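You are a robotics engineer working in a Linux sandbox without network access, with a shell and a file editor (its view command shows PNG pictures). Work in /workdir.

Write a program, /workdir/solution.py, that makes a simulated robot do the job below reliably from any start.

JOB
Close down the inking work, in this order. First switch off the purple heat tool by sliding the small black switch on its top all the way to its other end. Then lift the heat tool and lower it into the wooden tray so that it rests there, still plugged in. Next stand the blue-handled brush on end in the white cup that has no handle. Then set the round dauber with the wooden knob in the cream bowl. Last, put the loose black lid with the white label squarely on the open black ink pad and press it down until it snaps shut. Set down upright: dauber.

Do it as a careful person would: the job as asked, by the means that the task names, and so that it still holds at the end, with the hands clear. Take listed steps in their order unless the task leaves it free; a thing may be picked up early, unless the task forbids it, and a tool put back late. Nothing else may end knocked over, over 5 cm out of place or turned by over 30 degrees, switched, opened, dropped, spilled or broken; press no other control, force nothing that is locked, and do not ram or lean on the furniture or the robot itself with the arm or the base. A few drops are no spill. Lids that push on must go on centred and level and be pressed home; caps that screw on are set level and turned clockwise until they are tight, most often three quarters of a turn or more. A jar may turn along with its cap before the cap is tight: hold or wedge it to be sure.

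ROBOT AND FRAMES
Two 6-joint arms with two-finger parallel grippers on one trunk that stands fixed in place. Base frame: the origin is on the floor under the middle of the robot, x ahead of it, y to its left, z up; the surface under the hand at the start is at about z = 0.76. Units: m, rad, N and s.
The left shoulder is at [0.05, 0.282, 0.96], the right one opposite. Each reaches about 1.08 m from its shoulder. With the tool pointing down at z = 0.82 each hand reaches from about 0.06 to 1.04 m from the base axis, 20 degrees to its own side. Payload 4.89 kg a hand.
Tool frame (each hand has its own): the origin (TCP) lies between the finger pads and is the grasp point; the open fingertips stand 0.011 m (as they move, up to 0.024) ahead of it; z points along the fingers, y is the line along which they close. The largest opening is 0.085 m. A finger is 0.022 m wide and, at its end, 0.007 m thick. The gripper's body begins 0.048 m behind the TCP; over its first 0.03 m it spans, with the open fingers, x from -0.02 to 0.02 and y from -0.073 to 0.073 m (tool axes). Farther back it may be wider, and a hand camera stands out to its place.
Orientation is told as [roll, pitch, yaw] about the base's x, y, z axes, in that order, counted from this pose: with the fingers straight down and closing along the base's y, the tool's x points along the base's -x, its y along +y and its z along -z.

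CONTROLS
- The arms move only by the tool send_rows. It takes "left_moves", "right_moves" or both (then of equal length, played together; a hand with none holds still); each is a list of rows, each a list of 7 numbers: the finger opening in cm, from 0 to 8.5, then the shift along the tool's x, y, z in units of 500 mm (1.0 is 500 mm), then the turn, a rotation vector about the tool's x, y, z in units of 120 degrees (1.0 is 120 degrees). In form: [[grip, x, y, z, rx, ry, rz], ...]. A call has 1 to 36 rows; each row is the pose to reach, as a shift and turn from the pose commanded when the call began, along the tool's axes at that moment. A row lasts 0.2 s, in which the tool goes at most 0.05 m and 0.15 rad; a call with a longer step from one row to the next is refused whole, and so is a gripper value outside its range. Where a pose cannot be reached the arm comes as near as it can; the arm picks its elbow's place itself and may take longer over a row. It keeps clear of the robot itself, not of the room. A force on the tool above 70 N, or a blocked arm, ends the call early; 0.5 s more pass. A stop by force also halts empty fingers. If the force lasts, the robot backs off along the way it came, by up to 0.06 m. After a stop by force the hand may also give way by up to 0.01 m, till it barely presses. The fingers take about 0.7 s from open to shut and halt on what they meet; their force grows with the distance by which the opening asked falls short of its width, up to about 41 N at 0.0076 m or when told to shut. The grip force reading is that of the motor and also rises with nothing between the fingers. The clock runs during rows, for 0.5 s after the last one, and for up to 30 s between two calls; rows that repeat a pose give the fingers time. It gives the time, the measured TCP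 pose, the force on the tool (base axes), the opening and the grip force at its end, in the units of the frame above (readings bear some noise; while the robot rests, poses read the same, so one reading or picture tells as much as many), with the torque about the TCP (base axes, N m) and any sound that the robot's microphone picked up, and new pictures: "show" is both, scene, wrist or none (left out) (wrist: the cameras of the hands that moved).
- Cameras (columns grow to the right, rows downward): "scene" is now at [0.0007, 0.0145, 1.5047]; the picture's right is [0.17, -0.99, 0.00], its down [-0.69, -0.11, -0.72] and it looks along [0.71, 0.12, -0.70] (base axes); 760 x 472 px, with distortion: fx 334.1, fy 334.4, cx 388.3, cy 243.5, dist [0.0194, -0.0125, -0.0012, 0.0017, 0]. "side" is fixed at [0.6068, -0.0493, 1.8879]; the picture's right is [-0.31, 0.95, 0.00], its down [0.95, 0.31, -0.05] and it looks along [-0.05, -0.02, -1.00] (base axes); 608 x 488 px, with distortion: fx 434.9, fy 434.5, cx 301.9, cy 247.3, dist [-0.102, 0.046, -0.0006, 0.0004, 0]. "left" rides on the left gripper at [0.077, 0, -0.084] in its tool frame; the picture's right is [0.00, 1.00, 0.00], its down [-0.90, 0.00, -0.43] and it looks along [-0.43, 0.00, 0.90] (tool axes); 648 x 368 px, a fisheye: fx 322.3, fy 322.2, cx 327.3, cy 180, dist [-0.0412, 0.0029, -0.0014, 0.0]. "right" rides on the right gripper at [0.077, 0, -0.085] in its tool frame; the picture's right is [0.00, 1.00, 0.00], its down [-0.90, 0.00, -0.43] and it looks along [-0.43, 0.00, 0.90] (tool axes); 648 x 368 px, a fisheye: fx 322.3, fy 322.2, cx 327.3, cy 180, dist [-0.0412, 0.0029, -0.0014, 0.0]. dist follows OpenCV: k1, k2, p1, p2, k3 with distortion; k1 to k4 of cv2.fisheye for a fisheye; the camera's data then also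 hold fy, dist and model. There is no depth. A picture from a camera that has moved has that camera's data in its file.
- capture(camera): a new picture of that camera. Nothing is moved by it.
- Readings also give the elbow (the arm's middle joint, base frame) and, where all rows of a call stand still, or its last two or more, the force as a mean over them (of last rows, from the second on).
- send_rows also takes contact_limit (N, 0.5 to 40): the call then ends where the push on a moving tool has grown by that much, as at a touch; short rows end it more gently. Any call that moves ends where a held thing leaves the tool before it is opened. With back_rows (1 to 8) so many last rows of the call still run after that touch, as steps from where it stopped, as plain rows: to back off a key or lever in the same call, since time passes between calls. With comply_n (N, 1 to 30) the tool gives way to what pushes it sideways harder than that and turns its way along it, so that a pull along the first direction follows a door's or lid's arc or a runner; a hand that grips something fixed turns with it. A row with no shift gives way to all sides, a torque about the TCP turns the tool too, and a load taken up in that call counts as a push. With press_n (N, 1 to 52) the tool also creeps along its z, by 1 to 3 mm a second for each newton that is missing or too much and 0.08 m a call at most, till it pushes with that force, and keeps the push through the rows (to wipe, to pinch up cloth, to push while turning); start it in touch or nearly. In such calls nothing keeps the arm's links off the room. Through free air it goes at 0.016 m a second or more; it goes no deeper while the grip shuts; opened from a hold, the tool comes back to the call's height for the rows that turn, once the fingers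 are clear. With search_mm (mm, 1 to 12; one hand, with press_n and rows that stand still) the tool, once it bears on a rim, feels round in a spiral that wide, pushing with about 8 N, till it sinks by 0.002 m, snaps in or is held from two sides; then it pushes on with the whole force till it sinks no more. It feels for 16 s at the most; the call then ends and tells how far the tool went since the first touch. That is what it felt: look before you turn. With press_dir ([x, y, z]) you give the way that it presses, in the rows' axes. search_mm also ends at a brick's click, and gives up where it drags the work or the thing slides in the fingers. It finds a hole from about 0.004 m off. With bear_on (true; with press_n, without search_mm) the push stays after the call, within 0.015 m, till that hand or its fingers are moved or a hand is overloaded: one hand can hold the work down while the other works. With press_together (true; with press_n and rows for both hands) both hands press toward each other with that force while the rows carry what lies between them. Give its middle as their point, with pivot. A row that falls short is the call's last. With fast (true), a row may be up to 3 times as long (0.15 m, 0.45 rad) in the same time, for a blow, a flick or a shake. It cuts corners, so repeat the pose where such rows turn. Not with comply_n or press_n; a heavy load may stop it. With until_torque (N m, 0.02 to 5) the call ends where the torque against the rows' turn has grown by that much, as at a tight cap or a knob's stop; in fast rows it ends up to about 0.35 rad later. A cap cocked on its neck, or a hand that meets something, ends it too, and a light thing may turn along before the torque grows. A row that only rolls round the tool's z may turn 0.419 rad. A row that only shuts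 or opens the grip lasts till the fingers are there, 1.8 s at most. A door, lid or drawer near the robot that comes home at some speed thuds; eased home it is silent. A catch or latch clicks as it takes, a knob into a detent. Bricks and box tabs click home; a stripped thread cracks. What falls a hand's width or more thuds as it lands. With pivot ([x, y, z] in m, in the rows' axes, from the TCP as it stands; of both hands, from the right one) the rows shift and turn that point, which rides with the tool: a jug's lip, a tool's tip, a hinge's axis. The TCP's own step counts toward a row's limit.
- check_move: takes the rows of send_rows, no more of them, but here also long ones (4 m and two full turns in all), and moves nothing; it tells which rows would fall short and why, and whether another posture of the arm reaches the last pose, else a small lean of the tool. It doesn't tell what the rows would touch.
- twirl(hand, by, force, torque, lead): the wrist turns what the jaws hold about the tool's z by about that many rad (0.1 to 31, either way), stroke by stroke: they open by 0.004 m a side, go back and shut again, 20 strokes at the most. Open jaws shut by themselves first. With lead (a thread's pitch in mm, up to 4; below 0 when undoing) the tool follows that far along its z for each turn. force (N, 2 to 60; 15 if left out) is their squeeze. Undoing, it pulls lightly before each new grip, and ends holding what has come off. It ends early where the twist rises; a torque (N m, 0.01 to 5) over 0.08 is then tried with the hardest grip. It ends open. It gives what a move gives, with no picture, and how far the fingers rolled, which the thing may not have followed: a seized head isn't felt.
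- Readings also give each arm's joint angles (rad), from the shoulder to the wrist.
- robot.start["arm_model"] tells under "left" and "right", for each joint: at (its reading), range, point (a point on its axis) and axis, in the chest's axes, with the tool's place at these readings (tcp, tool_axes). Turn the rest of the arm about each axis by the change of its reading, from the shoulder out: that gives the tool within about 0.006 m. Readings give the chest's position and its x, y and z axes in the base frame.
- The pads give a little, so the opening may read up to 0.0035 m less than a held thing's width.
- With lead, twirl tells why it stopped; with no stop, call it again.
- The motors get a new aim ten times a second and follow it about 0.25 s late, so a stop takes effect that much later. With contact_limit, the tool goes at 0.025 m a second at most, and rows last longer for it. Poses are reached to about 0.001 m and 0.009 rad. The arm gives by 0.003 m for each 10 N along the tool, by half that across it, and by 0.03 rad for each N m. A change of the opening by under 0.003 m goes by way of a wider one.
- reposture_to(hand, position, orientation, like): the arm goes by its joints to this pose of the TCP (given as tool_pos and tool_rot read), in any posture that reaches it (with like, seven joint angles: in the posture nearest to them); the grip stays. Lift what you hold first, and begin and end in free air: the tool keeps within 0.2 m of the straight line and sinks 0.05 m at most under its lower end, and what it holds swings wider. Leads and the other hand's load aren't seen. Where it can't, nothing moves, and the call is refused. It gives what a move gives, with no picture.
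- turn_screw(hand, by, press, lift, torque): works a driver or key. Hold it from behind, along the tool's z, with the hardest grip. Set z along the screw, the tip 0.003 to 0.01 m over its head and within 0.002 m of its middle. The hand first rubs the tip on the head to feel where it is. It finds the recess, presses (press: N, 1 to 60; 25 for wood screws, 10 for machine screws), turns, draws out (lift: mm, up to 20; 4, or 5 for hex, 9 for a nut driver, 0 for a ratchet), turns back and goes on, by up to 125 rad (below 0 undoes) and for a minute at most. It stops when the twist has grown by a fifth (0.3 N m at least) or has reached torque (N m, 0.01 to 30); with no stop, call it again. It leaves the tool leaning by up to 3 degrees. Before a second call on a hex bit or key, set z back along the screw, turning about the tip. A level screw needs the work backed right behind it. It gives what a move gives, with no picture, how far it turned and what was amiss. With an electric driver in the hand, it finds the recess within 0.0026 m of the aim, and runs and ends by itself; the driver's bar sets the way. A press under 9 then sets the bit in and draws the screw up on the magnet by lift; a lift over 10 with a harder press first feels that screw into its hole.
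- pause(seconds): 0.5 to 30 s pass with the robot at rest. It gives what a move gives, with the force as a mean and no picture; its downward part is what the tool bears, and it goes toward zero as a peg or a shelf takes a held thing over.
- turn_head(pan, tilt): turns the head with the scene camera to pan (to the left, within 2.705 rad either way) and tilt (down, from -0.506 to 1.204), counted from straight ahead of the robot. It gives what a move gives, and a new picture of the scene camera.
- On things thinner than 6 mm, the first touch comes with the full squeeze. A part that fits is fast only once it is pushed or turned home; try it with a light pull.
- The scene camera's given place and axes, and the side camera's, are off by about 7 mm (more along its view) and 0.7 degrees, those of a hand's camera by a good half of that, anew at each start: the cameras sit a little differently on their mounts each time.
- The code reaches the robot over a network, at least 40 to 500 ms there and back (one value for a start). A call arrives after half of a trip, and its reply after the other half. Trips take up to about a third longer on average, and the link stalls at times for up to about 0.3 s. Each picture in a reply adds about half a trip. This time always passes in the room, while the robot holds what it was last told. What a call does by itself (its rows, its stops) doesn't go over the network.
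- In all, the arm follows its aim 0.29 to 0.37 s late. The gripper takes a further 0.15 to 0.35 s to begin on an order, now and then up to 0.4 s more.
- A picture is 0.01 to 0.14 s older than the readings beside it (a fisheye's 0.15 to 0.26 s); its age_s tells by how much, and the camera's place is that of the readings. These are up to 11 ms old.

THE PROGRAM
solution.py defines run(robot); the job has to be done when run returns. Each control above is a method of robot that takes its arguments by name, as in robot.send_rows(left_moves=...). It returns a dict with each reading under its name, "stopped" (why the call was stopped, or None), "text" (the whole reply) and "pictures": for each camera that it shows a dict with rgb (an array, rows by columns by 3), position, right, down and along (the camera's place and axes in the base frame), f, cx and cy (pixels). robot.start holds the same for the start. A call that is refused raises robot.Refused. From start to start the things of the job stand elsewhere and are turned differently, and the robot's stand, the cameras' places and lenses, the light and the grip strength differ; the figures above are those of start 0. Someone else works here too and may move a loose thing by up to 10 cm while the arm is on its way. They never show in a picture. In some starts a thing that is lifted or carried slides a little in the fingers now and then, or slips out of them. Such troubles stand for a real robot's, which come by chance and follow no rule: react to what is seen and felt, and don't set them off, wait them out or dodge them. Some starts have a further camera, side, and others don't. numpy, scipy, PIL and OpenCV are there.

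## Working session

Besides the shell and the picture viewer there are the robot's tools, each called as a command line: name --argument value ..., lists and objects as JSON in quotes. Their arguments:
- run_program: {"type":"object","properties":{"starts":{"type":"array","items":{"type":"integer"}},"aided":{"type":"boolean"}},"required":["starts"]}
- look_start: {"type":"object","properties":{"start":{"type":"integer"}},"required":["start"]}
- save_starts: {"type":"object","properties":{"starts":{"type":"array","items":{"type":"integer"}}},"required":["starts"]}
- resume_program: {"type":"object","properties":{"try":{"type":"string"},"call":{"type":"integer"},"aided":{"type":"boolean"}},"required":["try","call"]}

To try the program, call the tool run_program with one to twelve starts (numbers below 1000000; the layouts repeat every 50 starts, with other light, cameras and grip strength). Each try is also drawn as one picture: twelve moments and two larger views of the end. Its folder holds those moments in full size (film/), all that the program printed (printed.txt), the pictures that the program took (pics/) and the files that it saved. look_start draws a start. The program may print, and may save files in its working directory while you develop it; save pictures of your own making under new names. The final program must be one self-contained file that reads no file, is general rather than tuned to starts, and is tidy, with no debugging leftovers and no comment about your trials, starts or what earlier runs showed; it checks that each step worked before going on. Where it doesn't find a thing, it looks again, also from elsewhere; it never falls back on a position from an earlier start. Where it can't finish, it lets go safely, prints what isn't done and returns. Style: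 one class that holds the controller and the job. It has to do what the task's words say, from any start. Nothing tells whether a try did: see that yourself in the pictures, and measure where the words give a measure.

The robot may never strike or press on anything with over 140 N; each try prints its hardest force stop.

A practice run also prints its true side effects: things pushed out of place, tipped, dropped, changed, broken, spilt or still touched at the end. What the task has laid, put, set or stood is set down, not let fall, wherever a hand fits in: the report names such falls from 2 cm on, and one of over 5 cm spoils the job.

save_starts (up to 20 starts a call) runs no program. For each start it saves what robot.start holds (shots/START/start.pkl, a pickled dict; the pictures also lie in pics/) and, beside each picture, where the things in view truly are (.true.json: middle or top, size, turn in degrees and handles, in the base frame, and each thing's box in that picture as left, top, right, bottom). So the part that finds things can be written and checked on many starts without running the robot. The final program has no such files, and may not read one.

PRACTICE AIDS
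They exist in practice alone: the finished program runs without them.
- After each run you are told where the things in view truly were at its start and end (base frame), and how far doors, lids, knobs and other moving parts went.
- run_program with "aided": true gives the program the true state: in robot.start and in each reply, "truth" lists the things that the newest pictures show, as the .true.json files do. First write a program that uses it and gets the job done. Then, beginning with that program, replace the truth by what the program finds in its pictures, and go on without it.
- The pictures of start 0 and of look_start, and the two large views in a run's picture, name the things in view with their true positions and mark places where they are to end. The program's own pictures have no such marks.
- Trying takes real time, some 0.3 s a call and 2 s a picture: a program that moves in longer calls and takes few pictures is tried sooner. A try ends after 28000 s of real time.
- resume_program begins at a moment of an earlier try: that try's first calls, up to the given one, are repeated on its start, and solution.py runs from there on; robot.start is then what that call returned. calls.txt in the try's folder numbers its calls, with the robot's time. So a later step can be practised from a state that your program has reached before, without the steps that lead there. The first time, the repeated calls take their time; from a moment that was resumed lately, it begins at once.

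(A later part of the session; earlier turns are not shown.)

```bash
cd /workdir && sed -n 330,680p main.py
```

```text
        view.clear = np.uint8(np.hypot(columns - view.middle[0], rows - view.middle[1]) < 325)
        view.clear[[0, -1]] = view.clear[:, [0, -1]] = 0
        return self.hiding(view, [placed(tool, part) for part in self.fingers(opening)])

    def look(self, hand):
        """Take a picture at rest. What the hand holds is masked, as it is and as if it had sunk."""
        self.follow(hand, [self.tool(hand)] * 2)
        picture = self.robot.capture(camera=hand)["pictures"][hand]
        view = self.view_of(hand, picture, self.tool(hand), self.width(hand))
        if self.load and self.load.hand == hand:
            if self.load.name == "lid":
                self.measure_load(view)
            for sunk in (0, 0.008):
                view = self.without(view, self.load.name, raised(self.tool(hand) @ self.load.pose, -sunk))
        return view

    def viewpoint(self, spot, yaw, distance, pitch=0.0):
        """The tool pose that has a spot in the clear upper part of the picture."""
        ahead = LENS + distance * unit(np.array([-0.16 if self.load else -0.27, 0, 1]))
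        return shifted(*spot) @ turned("ZY", (yaw, pitch)) @ DOWN @ shifted(*-ahead)

    def look_at(self, hand, spot, yaw, distance):
        """Look at a spot from the direction nearest to yaw that the arm can manage."""
        options = [(self.viewpoint(spot, yaw + turn, distance, pitch), abs(turn) / 50 + abs(pitch) / 20)
                   for turn, pitch in product(np.radians(range(-180, 180, 30)), (0, -0.25, -0.5))]
        self.travel(hand, options[self.choose(hand, options, self.width(hand))][0])
        return self.look(hand)

    @staticmethod
    def project(view, points):
        local = (points - view.camera[:3, 3]) @ view.camera[:3, :3]
        radius = np.hypot(local[..., 0], local[..., 1]) + 1e-9
        angle = np.arctan2(radius, local[..., 2])
        bent = angle * np.polyval([*view.dist[::-1], 1], np.minimum(angle, 1.5) ** 2)
        return local[..., :2] * (bent / radius)[..., None] * view.focus + view.middle

    @staticmethod
    def sample(image, pixels):
        return cv2.remap(image, np.float32(pixels), None, cv2.INTER_LINEAR)

    @staticmethod
    def plane(middle, span, height, cell):
        """A level grid of points, with x along its columns and y along its rows."""
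        xs, ys = (np.arange(-reach, reach, cell) + at for at, reach in zip(middle, span))
        return np.stack(np.broadcast_arrays(xs, ys[:, None], height), axis=-1)

    def outline(self, view, points, count=60):
        """Points round a convex body as the camera sees it, their pixels and outward normals."""
        rays = points - view.camera[:3, 3]
        ahead = unit(unit(rays).mean(axis=0))
        right = unit(np.cross(view.camera[:3, 1], ahead))
        flat = rays @ np.transpose([right, np.cross(ahead, right)]) / (rays @ ahead)[:, None]
        ring = cv2.convexHull(np.float32(flat), returnPoints=False)[:, 0]
        ring = np.append(ring, ring[0])
        way = np.append(0, np.cumsum(norm(np.diff(flat[ring], axis=0), axis=1)))
        stops = (np.arange(count) + np.array([[0.5], [0.4], [0.6]])) * way[-1] / count
        places = np.stack([np.interp(stops, way, column) for column in points[ring].T], axis=-1)
        pixels, before, after = self.project(view, places)
        return places[0], pixels, unit((after - before)[:, ::-1] * (1, -1))

    def hiding(self, view, bodies, margin=4):
        """A copy of a view in which the pixels that convex bodies cover tell nothing."""
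        clear = view.clear.copy()
        for points in bodies:
            _, pixels, normals = self.outline(view, points)
            cv2.fillPoly(clear, [np.int32(pixels + margin * normals)], 0)
        return SimpleNamespace(**{**vars(view), "clear": clear})

    def without(self, view, name, pose):
        return self.hiding(view, [placed(pose, points) for points, _ in THINGS[name].parts], 3)

    def matches(self, views, middle, cell=0.001, half=12, reach=16):
        """Corners seen in two views: the two views' numbers and where each puts it on the table."""
        grid, maps, found = self.plane(middle, (0.35, 0.35), TABLE, cell), [], []
        for view in views:
            pixels = self.project(view, grid)
            grey = self.sample(np.exp(view.colour).mean(axis=-1), pixels)
            clear = cv2.erode(self.sample(view.clear, pixels), np.ones((15, 15)), borderValue=0)
            clear[:half + reach] = clear[-half - reach:] = clear[:, :half + reach] = clear[:, -half - reach:] = 0
            corners = cv2.goodFeaturesToTrack(grey, 400, 0.004, 8, mask=clear, blockSize=7)
            maps.append((grey, clear, [] if corners is None else corners[:, 0].astype(int)))
        for pair in combinations(range(len(views)), 2):
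            (one, _, corners), (other, clear, _) = (maps[number] for number in pair)
            for u, v in corners:
                if not clear[v, u]:
                    continue
                window, patch = (image[v - size:v + size + 1, u - size:u + size + 1]
                                 for image, size in ((other, half + reach), (one, half)))
                score = cv2.matchTemplate(window, patch, cv2.TM_CCOEFF_NORMED)
                _, top, _, (x, y) = cv2.minMaxLoc(score)
                if top < 0.8 or min(x, y) < 1 or max(x, y) >= 2 * reach:
                    continue
                low, high = score[[y, y - 1], [x - 1, x]], score[[y, y + 1], [x + 1, x]]
                shift = np.array([x, y]) - reach + (high - low) / (4 * top - 2 * low - 2 * high + 1e-6)
                score[max(y - 4, 0):y + 5, max(x - 4, 0):x + 5] = 0
                if score.max() < top - 0.04:
                    found.append((pair, (grid[v, u], grid[v, u] + np.append(shift * cell, 0))))
        if len(found) < 20:
            raise RuntimeError("the camera shows too little of the table")
        return (np.array(column) for column in zip(*found))

    def calibrate(self, hand, views, middle):
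        """Correct the camera's mount so that rays to the same corner meet, near the table top.

        Returns the middle of those corners.
        """
        pairs, places = self.matches(views, middle)
        given, cameras = (np.array([getattr(view, key) for view in views])[pairs] for key in ("given", "camera"))
        rays = unit(np.einsum("nkij,nki->nkj", cameras[..., :3, :3], places - cameras[..., :3, 3]))

        def misfit(step):
            poses = given @ nudged(step)
            first, second = np.einsum("nkij,nkj->kni", poses[..., :3, :3], rays)
            base, normal = poses[:, 1, :3, 3] - poses[:, 0, :3, 3], np.cross(first, second)
            depth = (np.cross(base, second) * normal).sum(axis=1) / (normal ** 2).sum(axis=1)
            height = poses[:, 0, 2, 3] + depth * first[:, 2] - TABLE - 0.001
            gap = (base * unit(normal)).sum(axis=1) / depth * views[0].focus[0]
            return np.concatenate([gap, 150 * height, 100 * step[:3], 60 * step[3:]])

        step = np.zeros(6)
        for scale in (2, 0.8, 0.35):
            step = least_squares(misfit, step, loss="cauchy", f_scale=scale, x_scale=0.001).x
        self.mount[hand] = nudged(step)
        for view in views:
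            view.camera = view.given @ self.mount[hand]
        return np.median(places[:, 0], axis=0)

    def survey(self, hand):
        """Four views from high up that cover a hand's half of the table."""
        side, views = SIDE[hand], []
        for x, y, yaw, pitch in ((0.5, 0.22, 0, 0.15), (0.68, 0.38, 1.6, -0.1), (0.82, 0.22, 0, -0.2), (0.68, 0.08, -1.6, 0.1)):
            self.travel(hand, self.viewpoint((x, y * side, TABLE), yaw * side, 0.42, pitch))
            views.append(self.look(hand))
        return views

    def prepare(self):
        """Look the table over with each hand in turn, calibrate its camera and find the things."""
        overview = []
        for hand in SIDE:
            self.park(hand)
        for hand in SIDE:
            views, middle = self.survey(hand), (0.68, 0.15 * SIDE[hand])
            spot = self.calibrate(hand, views, middle)
            views += [self.look_at(hand, spot, yaw * SIDE[hand], 0.23) for yaw in (-1.3, 0.3)]
            self.calibrate(hand, views, middle)
            overview += views
            self.park(hand)
        for name in ("heat tool", "tray", "brush", "cup", "bowl", "dauber", "lid"):
            self.find(name, overview)
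        if "dauber" in self.at and self.at["dauber"][2, 3] > TABLE + PAD_TOP / 2:
            self.find("pad", overview, self.at["dauber"][:2, 3], (0.03, 0.03))

    # ------------------------------------------------------------- finding

    def edges(self, view, parts, pose, reach):
        """A row for each visible outline point: place, normal, its edge's offset and strength, its share."""
        outlines = [self.outline(view, placed(pose, points)) for points, _ in parts]
        offsets, found = np.arange(-reach - 1.5, reach + 1.6, 0.5), []
        for (places, pixels, normals), (_, tone) in zip(outlines, parts):
            bare = np.ones(len(pixels), bool)
            for (_, others, _), (_, other_tone) in zip(outlines, parts):
                if others is not pixels and other_tone is tone:
                    bare &= [cv2.pointPolygonTest(np.float32(others), tuple(at), True) < -1 for at in pixels]
            track = pixels[:, None] + offsets[:, None] * normals[:, None]
            clear, shade = self.sample(view.clear, track), self.sample(view.colour, track) @ tone
            drop = (shade[:, :-4] - shade[:, 4:]) * clear[:, :-4] * clear[:, 4:]
            merit = drop / (1 + (offsets[2:-2] / reach) ** 2)
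            if tone is PLAIN:
                drop = abs(drop)
                merit = np.tanh(2 * drop)
                merit[:, 5:] -= 1.2 * np.maximum.accumulate(merit, axis=1)[:, :-5]
            best = np.argmax(merit[:, 1:-1], axis=1)
            low, top, high = (drop[np.arange(len(best)), best + k] for k in range(3))
            fine = np.clip((high - low) / np.maximum(4 * top - 2 * low - 2 * high, 1e-6), -1, 1)
            rows = np.column_stack([places, normals, offsets[3 + best] + fine / 2, np.clip(top / 0.3, 0, 1),
                                    np.full(len(best), 1 / max(bare.sum(), 20))])
            found.append(rows[bare & (clear[:, len(offsets) // 2] > 0)])
        return np.vstack(found)

    def fit(self, name, views, pose, slack=FLAT, reach=12.0, axes=None):
        """Refine a pose; give it and the share of the visible outline that lies on edges.

        The slack counts in the given axes, else in the base's axes at the thing's origin.
        """
        parts, slack, total = THINGS[name].parts, np.array(slack, float), np.zeros(6)
        axes = shifted(*pose[:3, 3]) if axes is None else axes
        if not THINGS[name].period and pose[2, 2] > 0.8:
            slack[5] = 0
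        for span in (reach, reach, reach / 2, 3.0, 2.0):
            slopes, seen = [], []
            for view in views:
                rows = self.edges(view, parts, pose, span)
                moved = [placed(axes @ nudged(step) @ inv(axes), rows[:, :3]) for step in np.diag(slack) * 0.01]
                flow = self.project(view, np.array(moved)) - self.project(view, rows[:, :3])
                slopes.append((flow * rows[:, 3:5]).sum(axis=-1).T * 100)
                seen.append(rows[:, 5:])
            slopes, (offset, strength, share) = np.vstack(slopes), np.vstack(seen).T
            step, scale = np.zeros(6), span
            for _ in range(6):
                weight = (strength / (1 + ((offset - slopes @ step) / scale) ** 2)) ** 2 / 4
                normal = (slopes.T * weight) @ slopes + np.eye(6)
                step = np.linalg.solve(normal, slopes.T @ (weight * offset) - total)
                scale = max(scale * 0.75, span / 3, 1.0)
            total += step
            pose = axes @ nudged(step * slack) @ inv(axes) @ pose
        hits = strength * (abs(offset - slopes @ step) < 1.5)
        return pose, hits @ share / max(share.sum(), 0.3 * len(parts))

    def best_fit(self, name, views, starts, *terms):
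        return max((self.fit(name, views, start, *terms) for start in starts), key=lambda fit: fit[1])

    def candidates(self, name, views, middle, span, stance, cell=0.0025):
        """Poses, with their scores, at which edges follow the outline seen from above."""
        model, (points, tone) = THINGS[name], THINGS[name].sign
        ring = cv2.convexHull(np.float32(placed(stance, points)[:, :2]))[:, 0]
        centre = (ring.min(axis=0) + ring.max(axis=0)) / 2
        size = int(norm(ring - centre, axis=1).max() / cell) + 4
        grid = self.plane(middle, np.add(span, size * cell), TABLE + placed(stance, (0, 0, model.level))[2], cell)
        field, cover = np.zeros((3, *grid.shape[:2]), np.float32), 0.3
        for view in views:
            pixels = self.project(view, grid)
            shade = cv2.GaussianBlur(view.colour @ np.float32(tone), (0, 0), 1.3)
            down, across = np.gradient(cv2.GaussianBlur(self.sample(shade, pixels), (0, 0), 0.7))
            clear, steep = cv2.erode(self.sample(view.clear, pixels), np.ones((5, 5))), np.hypot(across, down)
            field += np.array([across, down, steep]) * clear / (steep + 0.1)
            cover += clear
        field /= cover
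        period = model.period if stance[2, 2] > 0.9 else 2 * np.pi
        yaws, scores = np.arange(0, min(period, np.pi) or 1e-9, 2 / size), []
        for yaw in yaws:
            stamp = np.zeros((2 * size + 1, 2 * size + 1), np.uint8)
            corners = (ring - centre) @ turned("z", yaw)[:2, :2].T / cell + size
            cv2.fillConvexPoly(stamp, np.int32(corners * 16), 1, shift=4)
            down, across = np.gradient(cv2.GaussianBlur(np.float32(stamp), (0, 0), 0.7))
            length, inside = np.hypot(across, down).sum(), np.float32(cv2.erode(stamp, np.ones((7, 7))))
            # Edges inside the outline count against a dark, even thing.
            stamps = across / length, down / length, -inside / (inside.sum() + 1) * (0.5 if tone is DARK else 0)
            scores.append(sum(cv2.matchTemplate(*pair, cv2.TM_CCORR) for pair in zip(field, stamps)))
        best, turn = np.max(scores, axis=0), np.argmax(scores, axis=0)
        for _ in range(3):
            _, score, _, (column, row) = cv2.minMaxLoc(best)
            for flip in (0, np.pi) if period > np.pi else (0,):
                spin = turned("z", yaws[turn[row, column]] + flip)
                yield shifted(*grid[row + size, column + size, :2], TABLE) @ spin @ shifted(*-centre) @ stance, score
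            cv2.circle(best, (column, row), 8, -1, -1)

    def find(self, name, views, middle=(0.66, 0.08), span=(0.36, 0.56)):
        """Search views for a thing and note its pose; tell whether it is there."""
        found = []
        for stance in THINGS[name].stances:
            for start, score in self.candidates(name, views, middle, span, stance):
                pose, support = self.fit(name, views, start, reach=8.0)
                # It may lie on or lean against something else.
                propped, better = self.fit(name, views, pose, FREE)
                if better > max(support + 0.15, 0.6) and propped[2, 3] > TABLE - 0.002:
                    pose, support = propped, better
                if name == "heat tool":
                    support *= 0.8 + 0.2 * self.switch_on(views, pose)[1]
                found.append((support * min(score / 0.22, 1), pose))
        quality, pose = max(found, key=lambda entry: entry[0])
        if quality > 0.5:
            self.at[name] = pose
        return quality > 0.5

    def seek(self, hand, name):
        """Look for a thing round its last place, then over the table from high up."""
        if name in self.at:
            last = self.at[name]
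            views = [self.look_at(hand, (*last[:2, 3], TABLE), yaw, 0.3) for yaw in (-1.3, 0, 1.3)]
            if self.find(name, views, last[:2, 3], (0.15, 0.15)):
                # If it has not moved, the view that missed it was a poor one.
                self.strictness[name] *= 0.6 if apart(last, self.at[name]) < 0.008 else 1
                return
        views = self.survey(hand)
        if self.find(name, views):
            return
        self.park(hand)
        other, = SIDE.keys() - {hand}
        views += self.survey(other)
        self.park(other)
        if not self.find(name, views):
            self.at.pop(name, None)
            raise RuntimeError(f"the {name} is not to be seen")

    def track(self, name, view, least=0.55, update=True):
        """Tell whether a thing is still at its place, and refine that."""
        pose, support = self.fit(name, [view], self.at[name])
        there = support > least * self.strictness[name] and apart(pose, self.at[name]) < 0.012
        if there and update and support > least:
            self.at[name] = pose
        return there

    def measure_load(self, view):
        """Measure how the thing in the hand sits between the fingers."""
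        tool = self.tool(self.load.hand)
        starts = [raised(tool @ self.load.pose, -sunk) for sunk in (0, 0.005, -0.005)]
        pose, support = self.best_fit(self.load.name, [view], starts, GRIPPED, 12.0, tool)
        if support > 0.5:
            self.load.pose = inv(tool) @ pose

    def switch_on(self, views, pose):
        """The switch's place along a heat tool, and how well it is seen."""
        starts = [pose @ shifted(x) for x in (SWITCH_ON, SWITCH_OFF)]
        switch, support = self.best_fit("switch", views, starts, (0.005, 0.005, 0, 0, 0, 0), 6.0)
        return (inv(pose) @ switch)[0, 3], support

    def trace_cord(self, views, pose, length=0.5, step=0.01, cell=0.002):
        """Follow the cord from the heat tool's rear along the darkest thin line.

        Returns a row for each step: x, y and heading.
        """
        rear = placed(pose, (0.1, 0, 0))[:2]
        grid = self.plane(rear, (length + 0.02,) * 2, TABLE + 0.003, cell)
        line, cover = np.zeros((2, *grid.shape[:2]))
        for view in views:
            view = self.without(view, "heat tool", pose)
            pixels = self.project(view, grid)
            shade = self.sample(view.colour, pixels).max(axis=-1)
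            filled = cv2.morphologyEx(shade, cv2.MORPH_CLOSE, np.ones((7, 7)))
            clear = self.sample(view.clear, pixels)
            line += clear * np.minimum(filled - shade, 0.5)
            cover += clear
        line = cv2.GaussianBlur((line + 0.02) / (cover + 0.2), (0, 0), 0.8)
        bends = np.linspace(-0.5, 0.5, 11)
        paths = np.array([[[*rear, yaw_of(pose) + bend]] for bend in bends * 2])
        scores = np.zeros(len(paths))
        for _ in range(round(length / step)):
            paths, scores = np.repeat(paths, len(bends), axis=0), np.repeat(scores, len(bends))
            bend = np.resize(bends, len(paths))
            heading = paths[:, -1, 2] + bend
            place = paths[:, -1, :2] + step * np.column_stack([np.cos(heading), np.sin(heading)])
            fresh = norm(paths[:, :-3, :2] - place[:, None], axis=-1).min(axis=1, initial=1) > 0.015
            darkness = map_coordinates(line, ((place - grid[0, 0, :2]) / cell).T[::-1], order=1)
            scores = scores + fresh * darkness - 0.3 * bend ** 2
            paths = np.append(paths, np.column_stack([place, heading])[:, None], axis=1)
            order = np.argsort(-scores)
            _, first = np.unique(np.round(paths[order, -1] / (0.003, 0.003, 0.25)), axis=0, return_index=True)
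            keep = order[np.sort(first)[:600]]
            paths, scores = paths[keep], scores[keep]
        return paths[0]

    # ------------------------------------------------------------ handling

    def approach(self, hand, name, grips, opening, width):
        """Hover over the best of some grips on a thing, once the thing is seen to be there.

        Grips are pairs of a tool pose in the thing's frame and a cost; the chosen pose is
        returned, drawn back so far that fingers shut to the thing's width clear what it lies on.
        """
        tips = np.vstack(self.fingers(width))
        for _ in range(3):
```

```bash
cd /workdir && sed -n 680,1015p main.py
```

```text
        for _ in range(3):
            if name not in self.at:
                self.seek(hand, name)
            options, body = [], placed(self.at[name], THINGS[name].cloud)
            for grip, cost in grips(self.at[name]):
                pose = self.at[name] @ grip
                floor = body[norm(body[:, :2] - pose[:2, 3], axis=1) < 0.04, 2].min()
                if pose[2, 2] < -0.6:
                    short = max(max(floor, TABLE) + 0.0005 - placed(pose, tips)[:, 2].min(), 0)
                    options.append((pose @ shifted(z=short / pose[2, 2]), cost))
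            pose = options[self.choose(hand, options, opening, name)][0]
            grip = inv(self.at[name]) @ pose
            self.travel(hand, raised(pose, 0.1), opening)
            if self.track(name, self.look(hand)):
                return grip
            self.seek(hand, name)
        raise RuntimeError(f"the {name} does not stay in its place")

    def descend(self, hand, name, grip):
        """Come down to a pose on a thing, looking on the way whether it stays there."""
        for height in (0.035, 0.0):
            self.lower(hand, raised(self.at[name] @ grip, height))
            if not self.track(name, self.look(hand), 0.4, update=height > 0):
                raise RuntimeError(f"the {name} has been moved")
        self.settle(hand, self.at[name] @ grip)

    def pick(self, hand, name, grip, widths):
        """Grip a thing from over it; it must be within widths between the fingers."""
        opening = self.opening[hand]
        self.descend(hand, name, grip)
        self.jaws(hand, 0)
        if not widths[0] < self.width(hand) < widths[1]:
            self.jaws(hand, opening)
            raise RuntimeError(f"the fingers missed the {name}")
        pose = inv(grip)
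        pose[[0, 2], 3] = (inv(self.tool(hand)) @ self.at[name])[[0, 2], 3]
        self.load = SimpleNamespace(hand=hand, name=name, pose=pose, width=self.width(hand), origin=self.at[name])
        self.strictness[name] = 1.0

    def over(self, site, spot, height=0.0):
        """The tool pose that holds the load over a spot, given in a site's frame."""
        return raised(self.at[site] @ spot @ inv(self.load.pose), height)

    def confirm(self, hand, site, glance):
        """See that a site is still at its place in the view that glance takes, or else find it again."""
        for _ in range(3):
            if site in self.at and self.track(site, glance(), 0.5):
                return
            self.seek(hand, site)
        raise RuntimeError(f"the {site} does not stay in its place")

    def bring(self, site, spot, height, ahead=0.0):
        """Carry the load over a spot, looking at the site from a little ahead on the camera's side."""
        hand = self.load.hand

        def glance():
            goal = self.over(site, spot, height)
            self.travel(hand, shifted(*unit(goal[:2, 0]) * ahead) @ goal)
            return self.look(hand)

        self.confirm(hand, site, glance)
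        self.move(hand, self.over(site, spot, height), 0.02)

    def set_down(self, site, spot, force, gap):
        """Lower the load onto a spot until it bears, and let go."""
        hand = self.load.hand
        self.lower(hand, self.over(site, spot, 0.03))
        if not self.track(site, self.look(hand), 0.3, update=False):
            raise RuntimeError(f"the {site} has been moved")
        self.touch_down(hand, self.over(site, spot), force, 0.008)
        self.release(self.at[site] @ spot, gap)

    def release(self, pose, gap):
        """Open the fingers by a gap and note the pose in which the load stays."""
        hand = self.load.hand
        self.at[self.load.name], self.load = pose, None
        self.jaws(hand, min(self.width(hand) + gap, WIDE))

    def put_back(self):
        """Set the load down where it came from."""
        hand, goal = self.load.hand, self.load.origin @ inv(self.load.pose)
        self.travel(hand, raised(goal, 0.025))
        self.touch_down(hand, goal, 2, 0.025)
        self.release(self.load.origin, 0.015)

    # ----------------------------------------------------------- heat tool

    @staticmethod
    def tool_grips(along, height, flips=(0, np.pi)):
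        return [(shifted(along) @ turned("XZY", (roll, flip, pitch)) @ DOWN @ shifted(z=-height),
                 (abs(roll) + abs(pitch)) / 30)
                for flip, roll, pitch in product(flips, (0, -0.3, 0.3), (0, -0.3, 0.3))]

    def switch_off(self):
        """Rest the shut fingertips on the switch and draw it to the rear."""
        hand, name = "right", "heat tool"
        grips = [(shifted(z=SWITCH_TOP + 0.012) @ grip, cost) for grip, cost in self.tool_grips(0, self.fingertip(0))]
        grip = self.approach(hand, name, lambda _: grips, WIDE, 0)
        place, support = self.switch_on([self.look(hand)], self.at[name])
        grip = shifted(place if support > 0.6 else SWITCH_ON) @ grip
        self.jaws(hand, 0)
        self.descend(hand, name, grip)
        if abs(self.touch_down(hand, raised(self.tool(hand), -0.012), 3, 0.008)) > 0.006:
            raise RuntimeError("the fingertips missed the switch")
        self.rise(hand, -0.0025)
        self.move(hand, shifted(*self.at[name][:3, 0] * 0.017) @ self.tool(hand), 0.002)
        self.rise(hand, 0.03)
        self.travel(hand, raised(self.at[name] @ grip, 0.05), WIDE)

    def is_switched_off(self):
        view = self.look("right")
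        if not self.track("heat tool", view):
            return False
        place, support = self.switch_on([view], self.at["heat tool"])
        return support > 0.6 and place > SWITCH_OFF - 0.003

    def tool_route(self, cord, spot):
        """Poses of the heat tool on its way to a spot in the tray, and how sharply the cord bends there.

        The cord is peeled up off the table and laid down again, so that it does not sweep things along.
        """
        start, end = self.at["heat tool"], self.at["tray"] @ spot
        rear = placed(end, (0.1, 0, 0))[:2]
        lengths = np.arange(len(cord)) * 0.01
        last = np.argmax(np.append(lengths > norm(cord[:, :2] - rear, axis=1) + PEEL[0], True)[:len(cord)]) or len(cord) - 1
        onward = cord[25:40, 2].mean()
        away = onward + wrap(PEEL[3] - onward)
        yaw = away + wrap(yaw_of(end) - away)
        height = max(PEEL[1] * lengths[last], 0.14)
        route = [raised(start, 0.06)]
        for share in np.linspace(0, 1, 13)[1:]:
            x, y, _ = cord[int(share * last * PEEL[2])]
            route.append(shifted(x, y, start[2, 3] + 0.06 + share * (height - 0.06))
                         @ turned("z", yaw_of(start) + share * (yaw - yaw_of(start))) @ shifted(-0.1))
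        return route + [raised(end, 0.1)], abs(yaw - away)

    def stow_tool(self):
        hand, name = "right", "heat tool"
        spots = [turned("z", flip) @ shifted(-0.008, 0, TRAY_FLOOR + 0.03) for flip in (0, np.pi)]
        if not self.load:
            cord = self.trace_cord(self.survey(hand), self.at[name])
            routes = [self.tool_route(cord, spot) for spot in spots]
            grips = []
            for grip, cost in self.tool_grips(0.012, -0.003):
                bends = [bend for route, bend in routes if all(self.reaches(hand, pose @ grip) for pose in route)]
                grips.append((grip, cost + min(bends, default=10) / 300))
            grip = self.approach(hand, name, lambda _: grips, 0.072, 0.05)
            self.pick(hand, name, grip, (0.044, 0.056))
            number = np.argmin([bend + 10 * sum(not self.reaches(hand, pose @ grip) for pose in route) for route, bend in routes])
            poses = [self.tool(hand)]
            for pose in routes[number][0]:
                poses += self.path(hand, poses[-1], pose @ grip, 0.02)
            self.follow(hand, poses[1:])
        spot = min(spots, key=lambda spot: norm((self.over("tray", spot) - self.tool(hand))[:3, :3]))
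        self.bring("tray", spot, 0.07, 0.04)
        self.set_down("tray", spot, 5, 0.02)
        self.rise(hand, 0.08)

    def is_in_tray(self):
        spot = (*self.at["tray"][:2, 3], TABLE + 0.03)
        view = self.look_at("right", spot, yaw_of(self.at["heat tool"]) + np.pi / 2, 0.25)
        if not (self.track("heat tool", view) and self.track("tray", self.without(view, "heat tool", self.at["heat tool"]))):
            return False
        return apart(self.at["heat tool"], self.at["tray"]) < 0.035

    # --------------------------------------------------------------- brush

    @staticmethod
    def brush_grips(_):
        """Leaning grips with the camera over the end that will go down, the bristles if it can be."""
        return [(turned("z", flip) @ shifted(along) @ turned("y", 0.44) @ DOWN,
                 abs(along - 0.025) / 5 + 0.003 * flip)
                for flip, along in product((0, np.pi), (0.025, 0.045, 0.06))]

    def stand_brush(self):
        hand = "left"
        if not self.load:
            self.pick(hand, "brush", self.approach(hand, "brush", self.brush_grips, 0.028, 0.01), (0.004, 0.016))
            self.rise(hand, 0.06, 0.02)
        if "cup" not in self.at:
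            self.seek(hand, "cup")
        end = np.sign(self.load.pose[0, 0])
        spots, options = [], []
        for yaw in np.radians(range(-180, 180, 15)):
            spot = shifted(z=CUP_FLOOR) @ turned("ZY", (yaw, 0.3 - np.pi / 2)) @ shifted(BRUSH_END) @ turned("z", np.pi * (end > 0))
            handle = placed(self.at["cup"] @ turned("z", yaw), (0.07, 0, 0))[:2]
            others = [norm(handle - self.at[name][:2, 3]) for name in ("dauber", "bowl", "lid") if name in self.at]
            spots.append(spot)
            options.append((self.over("cup", spot), -min([0.16, *others]) / 5))
        spot = spots[self.choose(hand, options, 0.03, "cup")]
        yaw = yaw_of(self.over("cup", spot) @ DOWN)
        self.confirm(hand, "cup", lambda: self.look_at(hand, placed(self.at["cup"], (0, 0, 0.04)), yaw, 0.24))
        self.travel(hand, self.over("cup", spot, 0.1))
        if self.move(hand, self.over("cup", spot, 0.035), 0.004, contact_limit=2):
            raise RuntimeError("the brush met the cup's rim")
        self.set_down("cup", spot, 1.5, 0.02)
        self.move(hand, self.tool(hand) @ shifted(z=-0.07), 0.02)

    def is_in_cup(self):
        if "cup" not in self.at:
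            return False
        spot, yaw = placed(self.at["cup"], (0, 0, 0.1)), self.posture("left", self.tool("left"))[0][[0, 3]].sum()
        views = [self.look_at("left", spot, yaw + turn, 0.24) for turn in (0, 1.5)]
        if not self.track("cup", views[0]):
            return False
        views = [self.without(view, "cup", self.at["cup"]) for view in views]
        starts = [self.at["cup"] @ turned("z", yaw) @ shifted(-0.02, 0, CUP_FLOOR) @ turned("y", 0.55 - np.pi / 2)
                  @ shifted(BRUSH_END) @ turned("z", flip)
                  for yaw, flip in product(np.radians(range(0, 360, 15)), (0, np.pi))]
        pose, support = self.best_fit("brush", views, starts, FREE)
        if support > 0.4:
            self.at["brush"] = pose
        return support > 0.4

    # -------------------------------------------------------------- dauber

    @staticmethod
    def dauber_grips(pose):
        """Round the disc if it stands; slantwise round the knob if it lies."""
        if pose[2, 2] > 0.8:
            return [(shifted(z=0.01) @ turned("ZY", (yaw, pitch)) @ DOWN @ shifted(z=-0.021), -pitch / 30)
                    for yaw, pitch in product(np.radians(range(-90, 91, 30)), (0, -0.25))]
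        level = np.arctan2(-pose[2, 1], -pose[2, 0])
        return [(shifted(z=0.055) @ turned("ZYZ", (level, -pitch, flip)) @ DOWN, 0.003 * flip)
                for pitch, flip in product((0.75, 0.9), (0, np.pi))]

    def set_dauber(self):
        hand = "left"
        if not self.load:
            self.pick(hand, "dauber", self.approach(hand, "dauber", self.dauber_grips, 0.055, 0.03), (0.018, 0.038))
            self.rise(hand, 0.03, 0.015)
        if "bowl" not in self.at:
            self.seek(hand, "bowl")
        spots = [shifted(z=BOWL_FLOOR) @ turned("z", yaw) for yaw in np.radians(range(-180, 180, 30))]
        spot = spots[self.choose(hand, [(self.over("bowl", spot), 0) for spot in spots], 0.043)]
        self.bring("bowl", spot, 0.065)
        self.set_down("bowl", spot, 2, 0.01)
        self.move(hand, self.tool(hand) @ shifted(z=-0.07), 0.015)

    def is_in_bowl(self):
        if "bowl" not in self.at:
            return False
        view = self.look_at("left", placed(self.at["bowl"], (0, 0, 0.02)), 0, 0.2)
        if not self.track("bowl", view):
            return False
        starts = [self.at["bowl"] @ shifted(x, y, BOWL_FLOOR) for x, y in product((0, -0.01, 0.01), repeat=2)]
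        pose, support = self.best_fit("dauber", [view], starts)
        if support > 0.5:
            self.at["dauber"] = pose
        return support > 0.5

    # ----------------------------------------------------------------- lid

    @staticmethod
    def lid_grips(_):
        return [(shifted(along) @ turned("ZY", (flip, pitch)) @ DOWN, abs(along) / 3 + abs(pitch) / 30)
                for flip, along, pitch in product((0, np.pi), (0, -0.02, 0.02), (0, -0.3, 0.3))]

    def close_pad(self):
        """Lower the lid onto the pad and press, a little to one side or the other if it does not snap."""
        hand = "left"
        if not self.load:
            self.confirm(hand, "pad", lambda: self.look_at(hand, self.at["pad"][:3, 3], 0, 0.2))
            self.pick(hand, "lid", self.approach(hand, "lid", self.lid_grips, 0.081, 0.069), (0.063, 0.073))
            self.rise(hand, 0.04, 0.015)
        if "pad" not in self.at:
            self.seek(hand, "pad")
        spots = [shifted(z=LID_SHUT) @ turned("z", flip) for flip in (0, np.pi)]
        spot = spots[self.choose(hand, [(self.over("pad", spot), 0) for spot in spots], WIDE, "pad")]
        self.bring("pad", spot, 0.055, -0.03)
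        self.lower(hand, self.over("pad", spot, 0.018))
        self.look(hand)
        self.heard = ""
        for x, y in ((0, 0), (1, 0), (-1, 0), (0, 1), (0, -1)):
            goal = self.over("pad", shifted(x * 0.0017, y * 0.0017) @ spot)
            self.settle(hand, raised(goal, 0.01))
            if self.touch_down(hand, goal, 4, pace=0.001) < -0.004:
                raise RuntimeError("the lid did not meet the pad")
            self.follow(hand, [self.tool(hand)] * 8, press_n=18)
            self.rise(hand, 0.008)
            if "snap" in self.heard:
                self.release(self.tool(hand) @ self.load.pose, 0.013)
                self.rise(hand, 0.05)
                return
            self.rise(hand, 0.008)
        self.seek(hand, "pad")
        raise RuntimeError("the lid does not snap shut")

    def is_shut(self):
        if "snap" not in self.heard or not self.track("lid", self.look("left")):
            return False
        return apart(self.at["lid"], self.at["pad"]) < 0.008

    # ------------------------------------------------------------- the job

    def safely(self, action, *arguments):
        """What an action gives, or False if it runs into trouble."""
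        try:
            result = action(*arguments)
        except (RuntimeError, self.robot.Refused) as trouble:
            print(f"Trouble: {trouble}.")
            return False
        return result is None or result

    def attempt(self, act, is_done):
        """Do a step until it is seen to be done; tell whether it is."""
        for _ in range(8):
            self.safely(act)
            if not self.load and self.safely(is_done):
                return True
        if self.load:
            self.safely(self.put_back)
        return False

    def run(self):
        steps = [("right", "switch off the heat tool", self.switch_off, self.is_switched_off),
                 ("right", "lay the heat tool in the tray", self.stow_tool, self.is_in_tray),
                 ("left", "stand the brush in the cup", self.stand_brush, self.is_in_cup),
                 ("left", "set the dauber in the bowl", self.set_dauber, self.is_in_bowl),
                 ("left", "shut the ink pad with its lid", self.close_pad, self.is_shut)]
        self.safely(self.prepare) or self.safely(self.prepare)
        while steps:
            hand, _, act, is_done = steps[0]
            done = self.attempt(act, is_done)
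            if done:
                steps.pop(0)
            if not (done and steps and steps[0][0] == hand):
                self.safely(self.park, hand)
            if not done:
                break
        for _, wording, _, _ in steps:
            print(f"Not done: {wording}.")


def run(robot):
    InkingJob(robot).run()
```

```bash
cd /workdir && cat dev.py mk.sh lg.sh off.py ed.py; ls runs; cat cordv.py
```

```text
# ---------------------------------------------------------------- dev wrapper
import pickle, time, traceback, builtins
_N={'heat tool':'heat tool','tray':'tray for finished cards','brush':'wash brush','cup':'rinsing cup','dauber':'ink dauber','bowl':'dye bowl','pad':'black ink pad','lid':'ink pad lid'}
_LOG=open('log.txt','w')
def print(*a): builtins.print(*a,file=_LOG,flush=True)
np.set_printoptions(precision=1,suppress=True,linewidth=200)
class Spy:
    def __init__(s,robot):
        s.r=robot; s.start=robot.start; s.Refused=robot.Refused; s.truth={}; s.first={}; s.calls=0; s.job=None; s.t=0; s.other=None; s.take(s.start)
    def take(s,o):
        s.t=o.get('t',s.t)
        for th in o.get('truth') or []:
            n=th['name']
            if n=='ink pad lid':
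                if s.other is None and th['centre'][2]>0.772 and th['centre'][0]>0.88: s.other=th['centre']
                if s.other is not None and norm(np.subtract(s.other,th['centre']))<0.01: continue
            old=s.truth.get(n); s.first.setdefault(n,th); s.truth[n]=th
            held=s.job and s.job.load and _N[s.job.load.name]==n
            if old and 'cord' not in n and 'switch' not in n and not held and not getattr(s,'was',None)==n and norm(np.subtract(old['centre'],th['centre']))>0.004:
                print('   MOVED',n,old['centre'],old.get('yaw'),'->',th['centre'],th.get('yaw'),th.get('tilt'))
            if held: s.was=n
            elif getattr(s,'was',None)==n: s.was=None
        for l in o['text'].split('\n'):
            if 'heard' in l: print('  ',l)
        if o.get('stopped') and 'as much as was asked' not in o['stopped']: print('   STOP',o['stopped'][:160])
        return o
    def __getattr__(s,k):
        def f(**kw):
            s.calls+=1; return s.take(getattr(s.r,k)(**kw))
        return f
class Dev(InkingJob):
    n=0
    def err(s,name,p):
        t=s.robot.truth.get(_N.get(name))
        if not t: return ''
        c=placed(p,{'dauber':(0,0,0.035),'lid':(0,0,0.0065),'cup':(0,0,0.04),'bowl':(0,0,0.0215),'tray':(0,0,0.0125),'pad':(0,0,0.0085),'heat tool':(0,0,-0.002)}.get(name,(0,0,0)))
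        per=THINGS[name].period; dy=(yaw_of(p)-np.radians(t['yaw'])+per/2)%per-per/2 if per else 0
        return f"err {(c-t['centre'])*1000} {np.degrees(dy):.1f} tilt {t['tilt']}"
    def view_of(s,hand,picture,tool,opening):
        import inspect
        tag='-'.join([f.function for f in inspect.stack()[1:8] if f.function not in('look','f','g','run','attempt','<listcomp>','<module>')][:2][::-1])
        P=dict(picture); P.update(tool=(tool[:3,3],tool[:3,:3]),truth=dict(s.robot.truth),hand=hand,tag=tag,width=opening,mount=s.mount[hand],at=dict(s.at),load=s.load and dict(vars(s.load)))
        pickle.dump(P,open(f'{s.n:02d}_{tag}.pkl','wb')); s.tag=f'{s.n:02d} c{s.robot.calls} {tag}'; s.n+=1
        return super().view_of(hand,picture,tool,opening)
    def fit(s,*a,**k):
        s.last=super().fit(*a,**k); s.sup=s.last[1]; return s.last
    def best_fit(s,name,*a,**k):
        r=super().best_fit(name,*a,**k); s.sup=r[1]
        if not getattr(s,'finding',0): print('  ',s.tag,'best',name,round(r[1],2),s.err(name,r[0]))
        return r
    def switch_on(s,*a):
        r=super().switch_on(*a)
        if not getattr(s,'finding',0): print('   switch at',round(r[0]*1000,1),s.robot.truth.get('heat tool switch',{}).get('now'))
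        return r
    def find(s,name,*a,**k):
        s.finding=1; r=super().find(name,*a,**k); s.finding=0
        print('  ',s.tag,'find',name,r,round(getattr(s,'quality',0),2),s.err(name,s.at[name]) if r else ''); return r
    def track(s,name,*a,**k):
        r=super().track(name,*a,**k); print('  ',s.tag,'track',name,r,round(s.last[1],2),s.err(name,s.last[0])); return r
    def measure_load(s,view):
        s.finding=1; super().measure_load(view); s.finding=0
    def look(s,hand):
        v=super().look(hand); L=s.load
        if L and L.hand==hand:
            T=s.tool(hand); print('  ',s.tag,'load',L.name,round(s.sup,2) if L.name=='lid' else '',s.err(L.name,T@L.pose),'w',round(s.width(hand)*1000,1))
        return v
    def touch_down(s,*a,**k):
        r=super().touch_down(*a,**k); print('   touch',round(r*1000,1),bool(s.now['stopped'])); return r
    def trace_cord(s,*a,**k):
        r=super().trace_cord(*a,**k); np.save('cord.npy',r); print('   cord',np.degrees(r[::10,2]).round()); return r
    def attempt(s,*a):
        f=[x for x in a if callable(x)][0]; print('STEP',f.__name__,'call',s.robot.calls,'t',s.robot.t)
        if f.__name__==globals().get('STOP_AT'):
            s.look_at('right',(0.62,-0.3,TABLE),0,0.42); s.look_at('right',(0.62,-0.3,TABLE),-1.6,0.42); raise SystemExit
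        r=super().attempt(*a); print('RESULT',f.__name__,r); return r
def run(robot):
    spy=Spy(robot); j=spy.job=Dev(spy); t=time.process_time()
    try: j.run()
    except SystemExit: pass
    except Exception: print(traceback.format_exc()); builtins.print('CRASH')
    for n,th in spy.truth.items():
        a=spy.first[n]; d=norm(np.subtract(a['centre'],th['centre'])); y=abs((th.get('yaw',0)-a.get('yaw',0)+90)%180-90)
        if (d>0.004 or y>5) and 'cord' not in n: print('END',n,f'moved {d*1000:.0f} turned {y:.0f}',th['centre'],th.get('tilt'),th.get('now',''))
    print('cpu',round(time.process_time()-t),'t',spy.t,'pics',j.n)
#!/bin/bash
# build a dev solution.py; extra python lines as arguments
cd /workdir; sed 's/^        quality, pose = max(found.*/&; self.quality = quality/' main.py > solution.py; cat dev.py >> solution.py; for l in "$@"; do echo "$l" >> solution.py; done
python3 -c "import ast;ast.parse(open('/workdir/solution.py').read())"
#!/bin/bash
# short digest of run folders
for d in "$@"; do echo "== $d"; grep -E "Trouble|MOVED|STOP|False|END (kraft|white|pink|square|scrap|black|rins|dye|tray)|Not done|Error|cpu" $d/log.txt | grep -v "touch .* False" | cut -c1-190 | head -${N:-30}; done
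import glob,pickle,time,sys
exec(compile(open('/workdir/main.py').read(),'main','exec'))
from mont import montage
N={'heat tool':'heat tool','tray':'tray for finished cards','brush':'wash brush','cup':'rinsing cup','dauber':'ink dauber','bowl':'dye bowl','pad':'black ink pad','lid':'ink pad lid'}
CZ={'dauber':0.035,'lid':0.0065,'cup':0.04,'bowl':0.0215,'tray':0.0125,'pad':0.0085,'heat tool':-0.002,'brush':0}
J=InkingJob(SimpleNamespace(start={}))
def load(pat,mask=True):
    out=[]
    for f in sorted(glob.glob('/workdir/runs/'+pat+'*.pkl')):
        P=pickle.load(open(f,'rb')); T=np.eye(4); T[:3,3],T[:3,:3]=P['tool']; J.mount[P['hand']]=P['mount']
        v=J.view_of(P['hand'],P,T,P['width']); v.truth=P['truth']; v.rgb=P['rgb']; v.at=P['at']; v.load=P['load']; v.tool=T; v.name=f[14:-4]
        if v.load and mask: v=J.without(v,v.load['name'],T@v.load['pose'])
        out.append(v)
    return out
def err(v,name,p):
    t=v.truth[N[name]]; per=THINGS[name].period; dy=(yaw_of(p)-np.radians(t['yaw'])+per/2)%per-per/2 if per else 0
    return f"{(placed(p,(0,0,CZ[name]))-t['centre'])*1000} yaw {np.degrees(dy):.1f} tilt {np.degrees(np.arccos(min(1,p[2,2]))):.0f}/{t['tilt']}"
def draw(v,items):
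    im=v.rgb[...,::-1].copy(); im[v.clear==0]=im[v.clear==0]//2+np.uint8([60,0,0])
    for name,p in items:
        for r in J.edges(v,THINGS[name].parts,p,2.0):
            u=J.project(v,r[:3]); cv2.circle(im,(int(u[0]*16),int(u[1]*16)),20,(0,255,0) if r[6]>0.5 and abs(r[5])<1.5 else (0,0,255),-1,cv2.LINE_AA,4)
    return im
def show(rows,cols=3,sc=0.8): montage([draw(v,it) for v,it in rows],cols,'/workdir/v/a.png',sc,[v.name[-36:] for v,_ in rows])
np.set_printoptions(precision=1,suppress=True,linewidth=200)
def edit(*pairs, path='/workdir/main.py'):
    s=open(path).read()
    for a,b in pairs:
        if isinstance(a,tuple):
            i=s.index(a[0]); j=s.index(a[1],i); assert s.count(a[0])==1,a[0]; s=s[:i]+b+s[j:]
        else:
            assert s.count(a)==1,(s.count(a),a); s=s.replace(a,b)
    open(path,'w').write(s)
003_start0
004_start0
005_start0
006_start0
007_start0
007_start16
008_start1
008_start7
009_start10
009_start11
009_start12
009_start2
009_start3
009_start4
009_start5
009_start6
009_start8
009_start9
010_start2
011_start1
011_start10
011_start2
011_start5
011_start6
011_start8
012_start1
012_start10
012_start13
012_start14
012_start15
012_start5
012_start6
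012_start8
013_start1
013_start11
013_start2
013_start5
013_start56
013_start60
014_start2
from off import *
def top(vs,mid=(0.66,-0.32),span=(0.33,0.3),cell=0.0012):
    g=J.plane(mid,span,TABLE+0.003,cell); acc=0; cov=1e-6
    for v in vs:
        px=J.project(v,g); c=J.sample(v.clear,px)[...,None]*1.0; acc=acc+J.sample(v.rgb,px)*c; cov=cov+c
    return np.uint8(np.clip((acc/cov/255)**0.7*255,0,255))[...,::-1].copy(),g,cell
ims=[];labs=[]
for d in sys.argv[1:]:
    vs=load(d+'/*stow_tool-survey')[:4]; im,g,cell=top(vs); c=np.load(f'runs/{d}/cord.npy')
    P=lambda p:tuple(np.int32((np.array(p[:2])-g[0,0,:2])/cell).tolist())
    for r in c: cv2.circle(im,P(r),2,(0,255,0),-1)
    e=load(d+'/*stow_tool-set_down')[-1]; T=e.tool@e.load['pose']; cv2.arrowedLine(im,P(placed(T,(-0.1,0,0))),P(placed(T,(0.1,0,0))),(255,255,0),2)
    ims+=[im[::-1].copy(),top(load(d+"/*_",False)[-2:])[0][::-1].copy()]; labs+=[d,"end"]
montage(ims,4,"v/a.png",0.62,labs)
```

```bash
cd /workdir && for d in runs/009_* runs/01[0-3]_*; do echo "== $d: $(grep -E '^END' $d/log.txt | grep -vE 'END (heat tool|wash brush|ink dauber|ink pad lid)' | cut -c5-60 | tr '\n' ';')"; done; ls runs/013_start2 | head -80; cat exp1.py
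```

```text
== runs/009_start10: 
== runs/009_start11: 
== runs/009_start12: 
== runs/009_start2: 
== runs/009_start3: 
== runs/009_start4: 
== runs/009_start5: 
== runs/009_start6: 
== runs/009_start8: 
== runs/009_start9: 
== runs/010_start2: kraft backing card moved 9 turned 1 [0.692, -0.345, 0.76;
== runs/011_start1: kraft backing card moved 27 turned 17 [0.658, -0.405, 0.;
== runs/011_start10: kraft backing card moved 109 turned 52 [0.638, -0.4, 0.7;
== runs/011_start2: kraft backing card moved 9 turned 1 [0.692, -0.345, 0.76;
== runs/011_start5: white tag moved 54 turned 17 [0.596, -0.241, 0.76] 0 ;
== runs/011_start6: 
== runs/011_start8: 
== runs/012_start1: kraft backing card moved 50 turned 32 [0.646, -0.431, 0.;
== runs/012_start10: kraft backing card moved 5 turned 1 [0.73, -0.448, 0.76];
== runs/012_start13: 
== runs/012_start14: 
== runs/012_start15: 
== runs/012_start5: white tag moved 69 turned 15 [0.582, -0.247, 0.76] 0 ;
== runs/012_start6: 
== runs/012_start8: 
== runs/013_start1: 
== runs/013_start11: kraft backing card moved 62 turned 13 [0.623, -0.406, 0.;
== runs/013_start2: tray for finished cards moved 801 turned 74 [0.304, -0.1;rinsing cup moved 21 turned 3 [0.407, 0.178, 0.8] 0 ;kraft backing card moved 58 turned 71 [0.632, -0.326, 0.;white tag moved 49 turned 6 [0.645, -0.229, 0.76] 0 ;
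== runs/013_start5: 
== runs/013_start56: kraft backing card moved 4 turned 0 [0.688, -0.397, 0.76;
== runs/013_start60: kraft backing card moved 82 turned 15 [0.662, -0.487, 0.;
00_prepare-survey.pkl
01_prepare-survey.pkl
02_prepare-survey.pkl
03_prepare-survey.pkl
04_prepare-look_at.pkl
05_prepare-look_at.pkl
06_prepare-survey.pkl
07_prepare-survey.pkl
08_prepare-survey.pkl
09_prepare-survey.pkl
100_seek-survey.pkl
101_seek-survey.pkl
102_confirm-glance.pkl
103_seek-look_at.pkl
104_seek-look_at.pkl
105_seek-look_at.pkl
106_seek-survey.pkl
107_seek-survey.pkl
108_seek-survey.pkl
109_seek-survey.pkl
10_prepare-look_at.pkl
110_confirm-glance.pkl
111_seek-look_at.pkl
112_seek-look_at.pkl
113_seek-look_at.pkl
114_seek-survey.pkl
115_seek-survey.pkl
116_seek-survey.pkl
117_seek-survey.pkl
118_confirm-glance.pkl
119_seek-look_at.pkl
11_prepare-look_at.pkl
120_seek-look_at.pkl
121_seek-look_at.pkl
122_seek-survey.pkl
123_seek-survey.pkl
124_seek-survey.pkl
125_seek-survey.pkl
126_confirm-glance.pkl
127_seek-look_at.pkl
128_seek-look_at.pkl
129_seek-look_at.pkl
12_switch_off-approach.pkl
130_seek-survey.pkl
131_seek-survey.pkl
132_seek-survey.pkl
133_seek-survey.pkl
134_confirm-glance.pkl
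135_seek-look_at.pkl
136_seek-look_at.pkl
137_seek-look_at.pkl
138_seek-survey.pkl
139_seek-survey.pkl
13_safely-switch_off.pkl
140_seek-survey.pkl
141_seek-survey.pkl
142_confirm-glance.pkl
143_seek-look_at.pkl
144_seek-look_at.pkl
145_seek-look_at.pkl
146_seek-survey.pkl
147_seek-survey.pkl
148_seek-survey.pkl
149_seek-survey.pkl
14_switch_off-descend.pkl
150_confirm-glance.pkl
151_seek-look_at.pkl
152_seek-look_at.pkl
153_seek-look_at.pkl
154_seek-survey.pkl
155_seek-survey.pkl
156_seek-survey.pkl
157_seek-survey.pkl
158_confirm-glance.pkl
159_seek-look_at.pkl
15_switch_off-descend.pkl
160_seek-look_at.pkl
161_seek-look_at.pkl
162_seek-survey.pkl
163_seek-survey.pkl

import pickle,glob
def run(robot):
    P=pickle.load(open(glob.glob('/workdir/runs/013_start2/23_*.pkl')[0],'rb'))
    j=InkingJob(robot); j.mount['right']=P['mount']; j.at=P['at']; j.opening['right']=0; h='right'
    import sys; sys.path.insert(0,'/workdir')
    vs=[]
    for f in sorted(glob.glob('/workdir/runs/013_start2/*stow_tool-survey.pkl'))[:4]:
        Q=pickle.load(open(f,'rb')); T=np.eye(4); T[:3,3],T[:3,:3]=Q['tool']; vs.append(j.view_of(h,Q,T,Q['width']))
    cord=j.trace_cord(vs,j.at['heat tool']); grip=inv(j.at['heat tool'])@j.tool(h)
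    spots=[turned("z",flip)@shifted(-0.008,0,TRAY_FLOOR+0.03) for flip in (0,np.pi)]
    route=min([j.tool_route(cord,s) for s in spots],key=lambda r:r[1])[0]
    L=open('log.txt','w')
    for k,p in enumerate(route):
        j.move(h,p@grip,0.02); print(k,j.now['right_tool_pos'],j.now['right_wrist_force'],j.now['right_ft_torque'],j.now['right_gripper_width'],file=L)
        if k in (0,2,4,6,8,11): pickle.dump(robot.capture(camera='scene')['pictures']['scene'],open(f'{k:02d}_s.pkl','wb'))
```

```bash
cd /workdir && timeout 300 python3 cordv.py 013_start1 013_start5 013_start11 013_start60 013_start56 013_start2; ls shots | head -40; cat shots/2/pics/*scene*.true.json 2>/dev/null | head -c 3000
```

```text
0
1
10
11
12
13
14
15
16
17
18
19
2
20
21
22
23
24
25
26
27
28
29
3
4
5
6
7
8
9
{"time_s": 0.0, "things": [{"name": "heat tool switch", "centre": [0.805, -0.321, 0.82], "moves": "slides", "axis": [-0.98, -0.2, 0.0], "now": 0.012, "shut_open": [0.0, 0.012], "box": [541, 233, 548, 238]}, {"name": "heat tool", "centre": [0.804, -0.322, 0.788], "size": [0.204, 0.052, 0.056], "yaw": 11.0, "tilt": 0, "foot_top_z": [0.76, 0.816], "box": [524, 218, 558, 269]}, {"name": "tray for finished cards", "centre": [0.545, -0.072, 0.772], "size": [0.2, 0.14, 0.025], "yaw": -61.0, "tilt": 0, "foot_top_z": [0.76, 0.785], "box": [418, 269, 503, 329]}, {"name": "wash brush", "centre": [0.649, 0.126, 0.765], "size": [0.175, 0.019, 0.011], "yaw": 172.0, "tilt": 1, "foot_top_z": [0.759, 0.772], "box": [388, 242, 409, 282]}, {"name": "rinsing cup", "centre": [0.411, 0.199, 0.8], "size": [0.072, 0.07, 0.08], "yaw": -81.0, "tilt": 0, "foot_top_z": [0.76, 0.84], "box": [338, 294, 367, 333]}, {"name": "ink dauber", "centre": [0.81, 0.241, 0.814], "size": [0.034, 0.034, 0.07], "yaw": -90.0, "tilt":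 0, "foot_top_z": [0.779, 0.849], "box": [370, 204, 380, 224]}, {"name": "dye bowl", "centre": [0.603, 0.537, 0.782], "size": [0.104, 0.101, 0.043], "yaw": -87.0, "tilt": 0, "foot_top_z": [0.76, 0.803], "box": [253, 233, 287, 260]}, {"name": "black ink pad", "centre": [0.81, 0.241, 0.771], "size": [0.092, 0.069, 0.017], "yaw": -74.0, "tilt": 0, "foot_top_z": [0.762, 0.779], "box": [362, 215, 388, 232]}, {"name": "kraft backing card", "centre": [0.685, -0.35, 0.76], "size": [0.1, 0.07, 0.0], "yaw": -86.0, "tilt": 0, "foot_top_z": [0.76, 0.76], "box": [534, 267, 573, 289]}, {"name": "white tag", "centre": [0.69, -0.21, 0.76], "size": [0.1, 0.055, 0.0], "yaw": -96.0, "tilt": 0, "foot_top_z": [0.76, 0.76], "box": [489, 260, 522, 280]}, {"name": "heat tool cord", "centre": [0.695, -0.389, 0.768], "corners": [[0.93, -0.308, 0.77], [0.537, -0.279, 0.763], [0.501, -0.454, 0.763], [0.911, -0.384, 0.781]], "top_z": 0.805, "box": [523, 220, 617, 343]}, {"name": "heat tool plug", "centre": [0.845, -0.423, 0.835], "size": [0.036, 0.04, 0.043], "yaw": 180.0, "tilt": 90, "foot_top_z": [0.815, 0.855], "box": [568, 220, 582, 237]}, {"name": "ink pad lid", "centre": [0.72, 0.01, 0.766], "size": [0.092, 0.069, 0.013], "yaw": -90.0, "tilt": 0, "foot_top_z": [0.76, 0.773], "box": [421, 241, 451, 261]}, {"name": "square acrylic block", "centre": [0.702, 0.228, 0.77], "size": [0.102, 0.102, 0.01], "yaw": -77.0, "tilt": 0, "foot_top_z": [0.765, 0.775], "box": [355, 232, 387, 256]}, {"name": "task lamp plug", "centre": [0.955, -0.423, 0.835], "size": [0.036, 0.04, 0.043], "yaw": 180.0, "tilt": 90, "foot_top_z": [0.815, 0.855], "box": [565, 207, 574, 215]}, {"name": "long lettering stamp", "centre": [0.702, 0.228, 0.764], "size": [0.088, 0.015, 0.003], "yaw": 103.0, "tilt": 180, "foot_top_z": [0.762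, 0.765], "box": [358, 243, 384, 247]}]}
```

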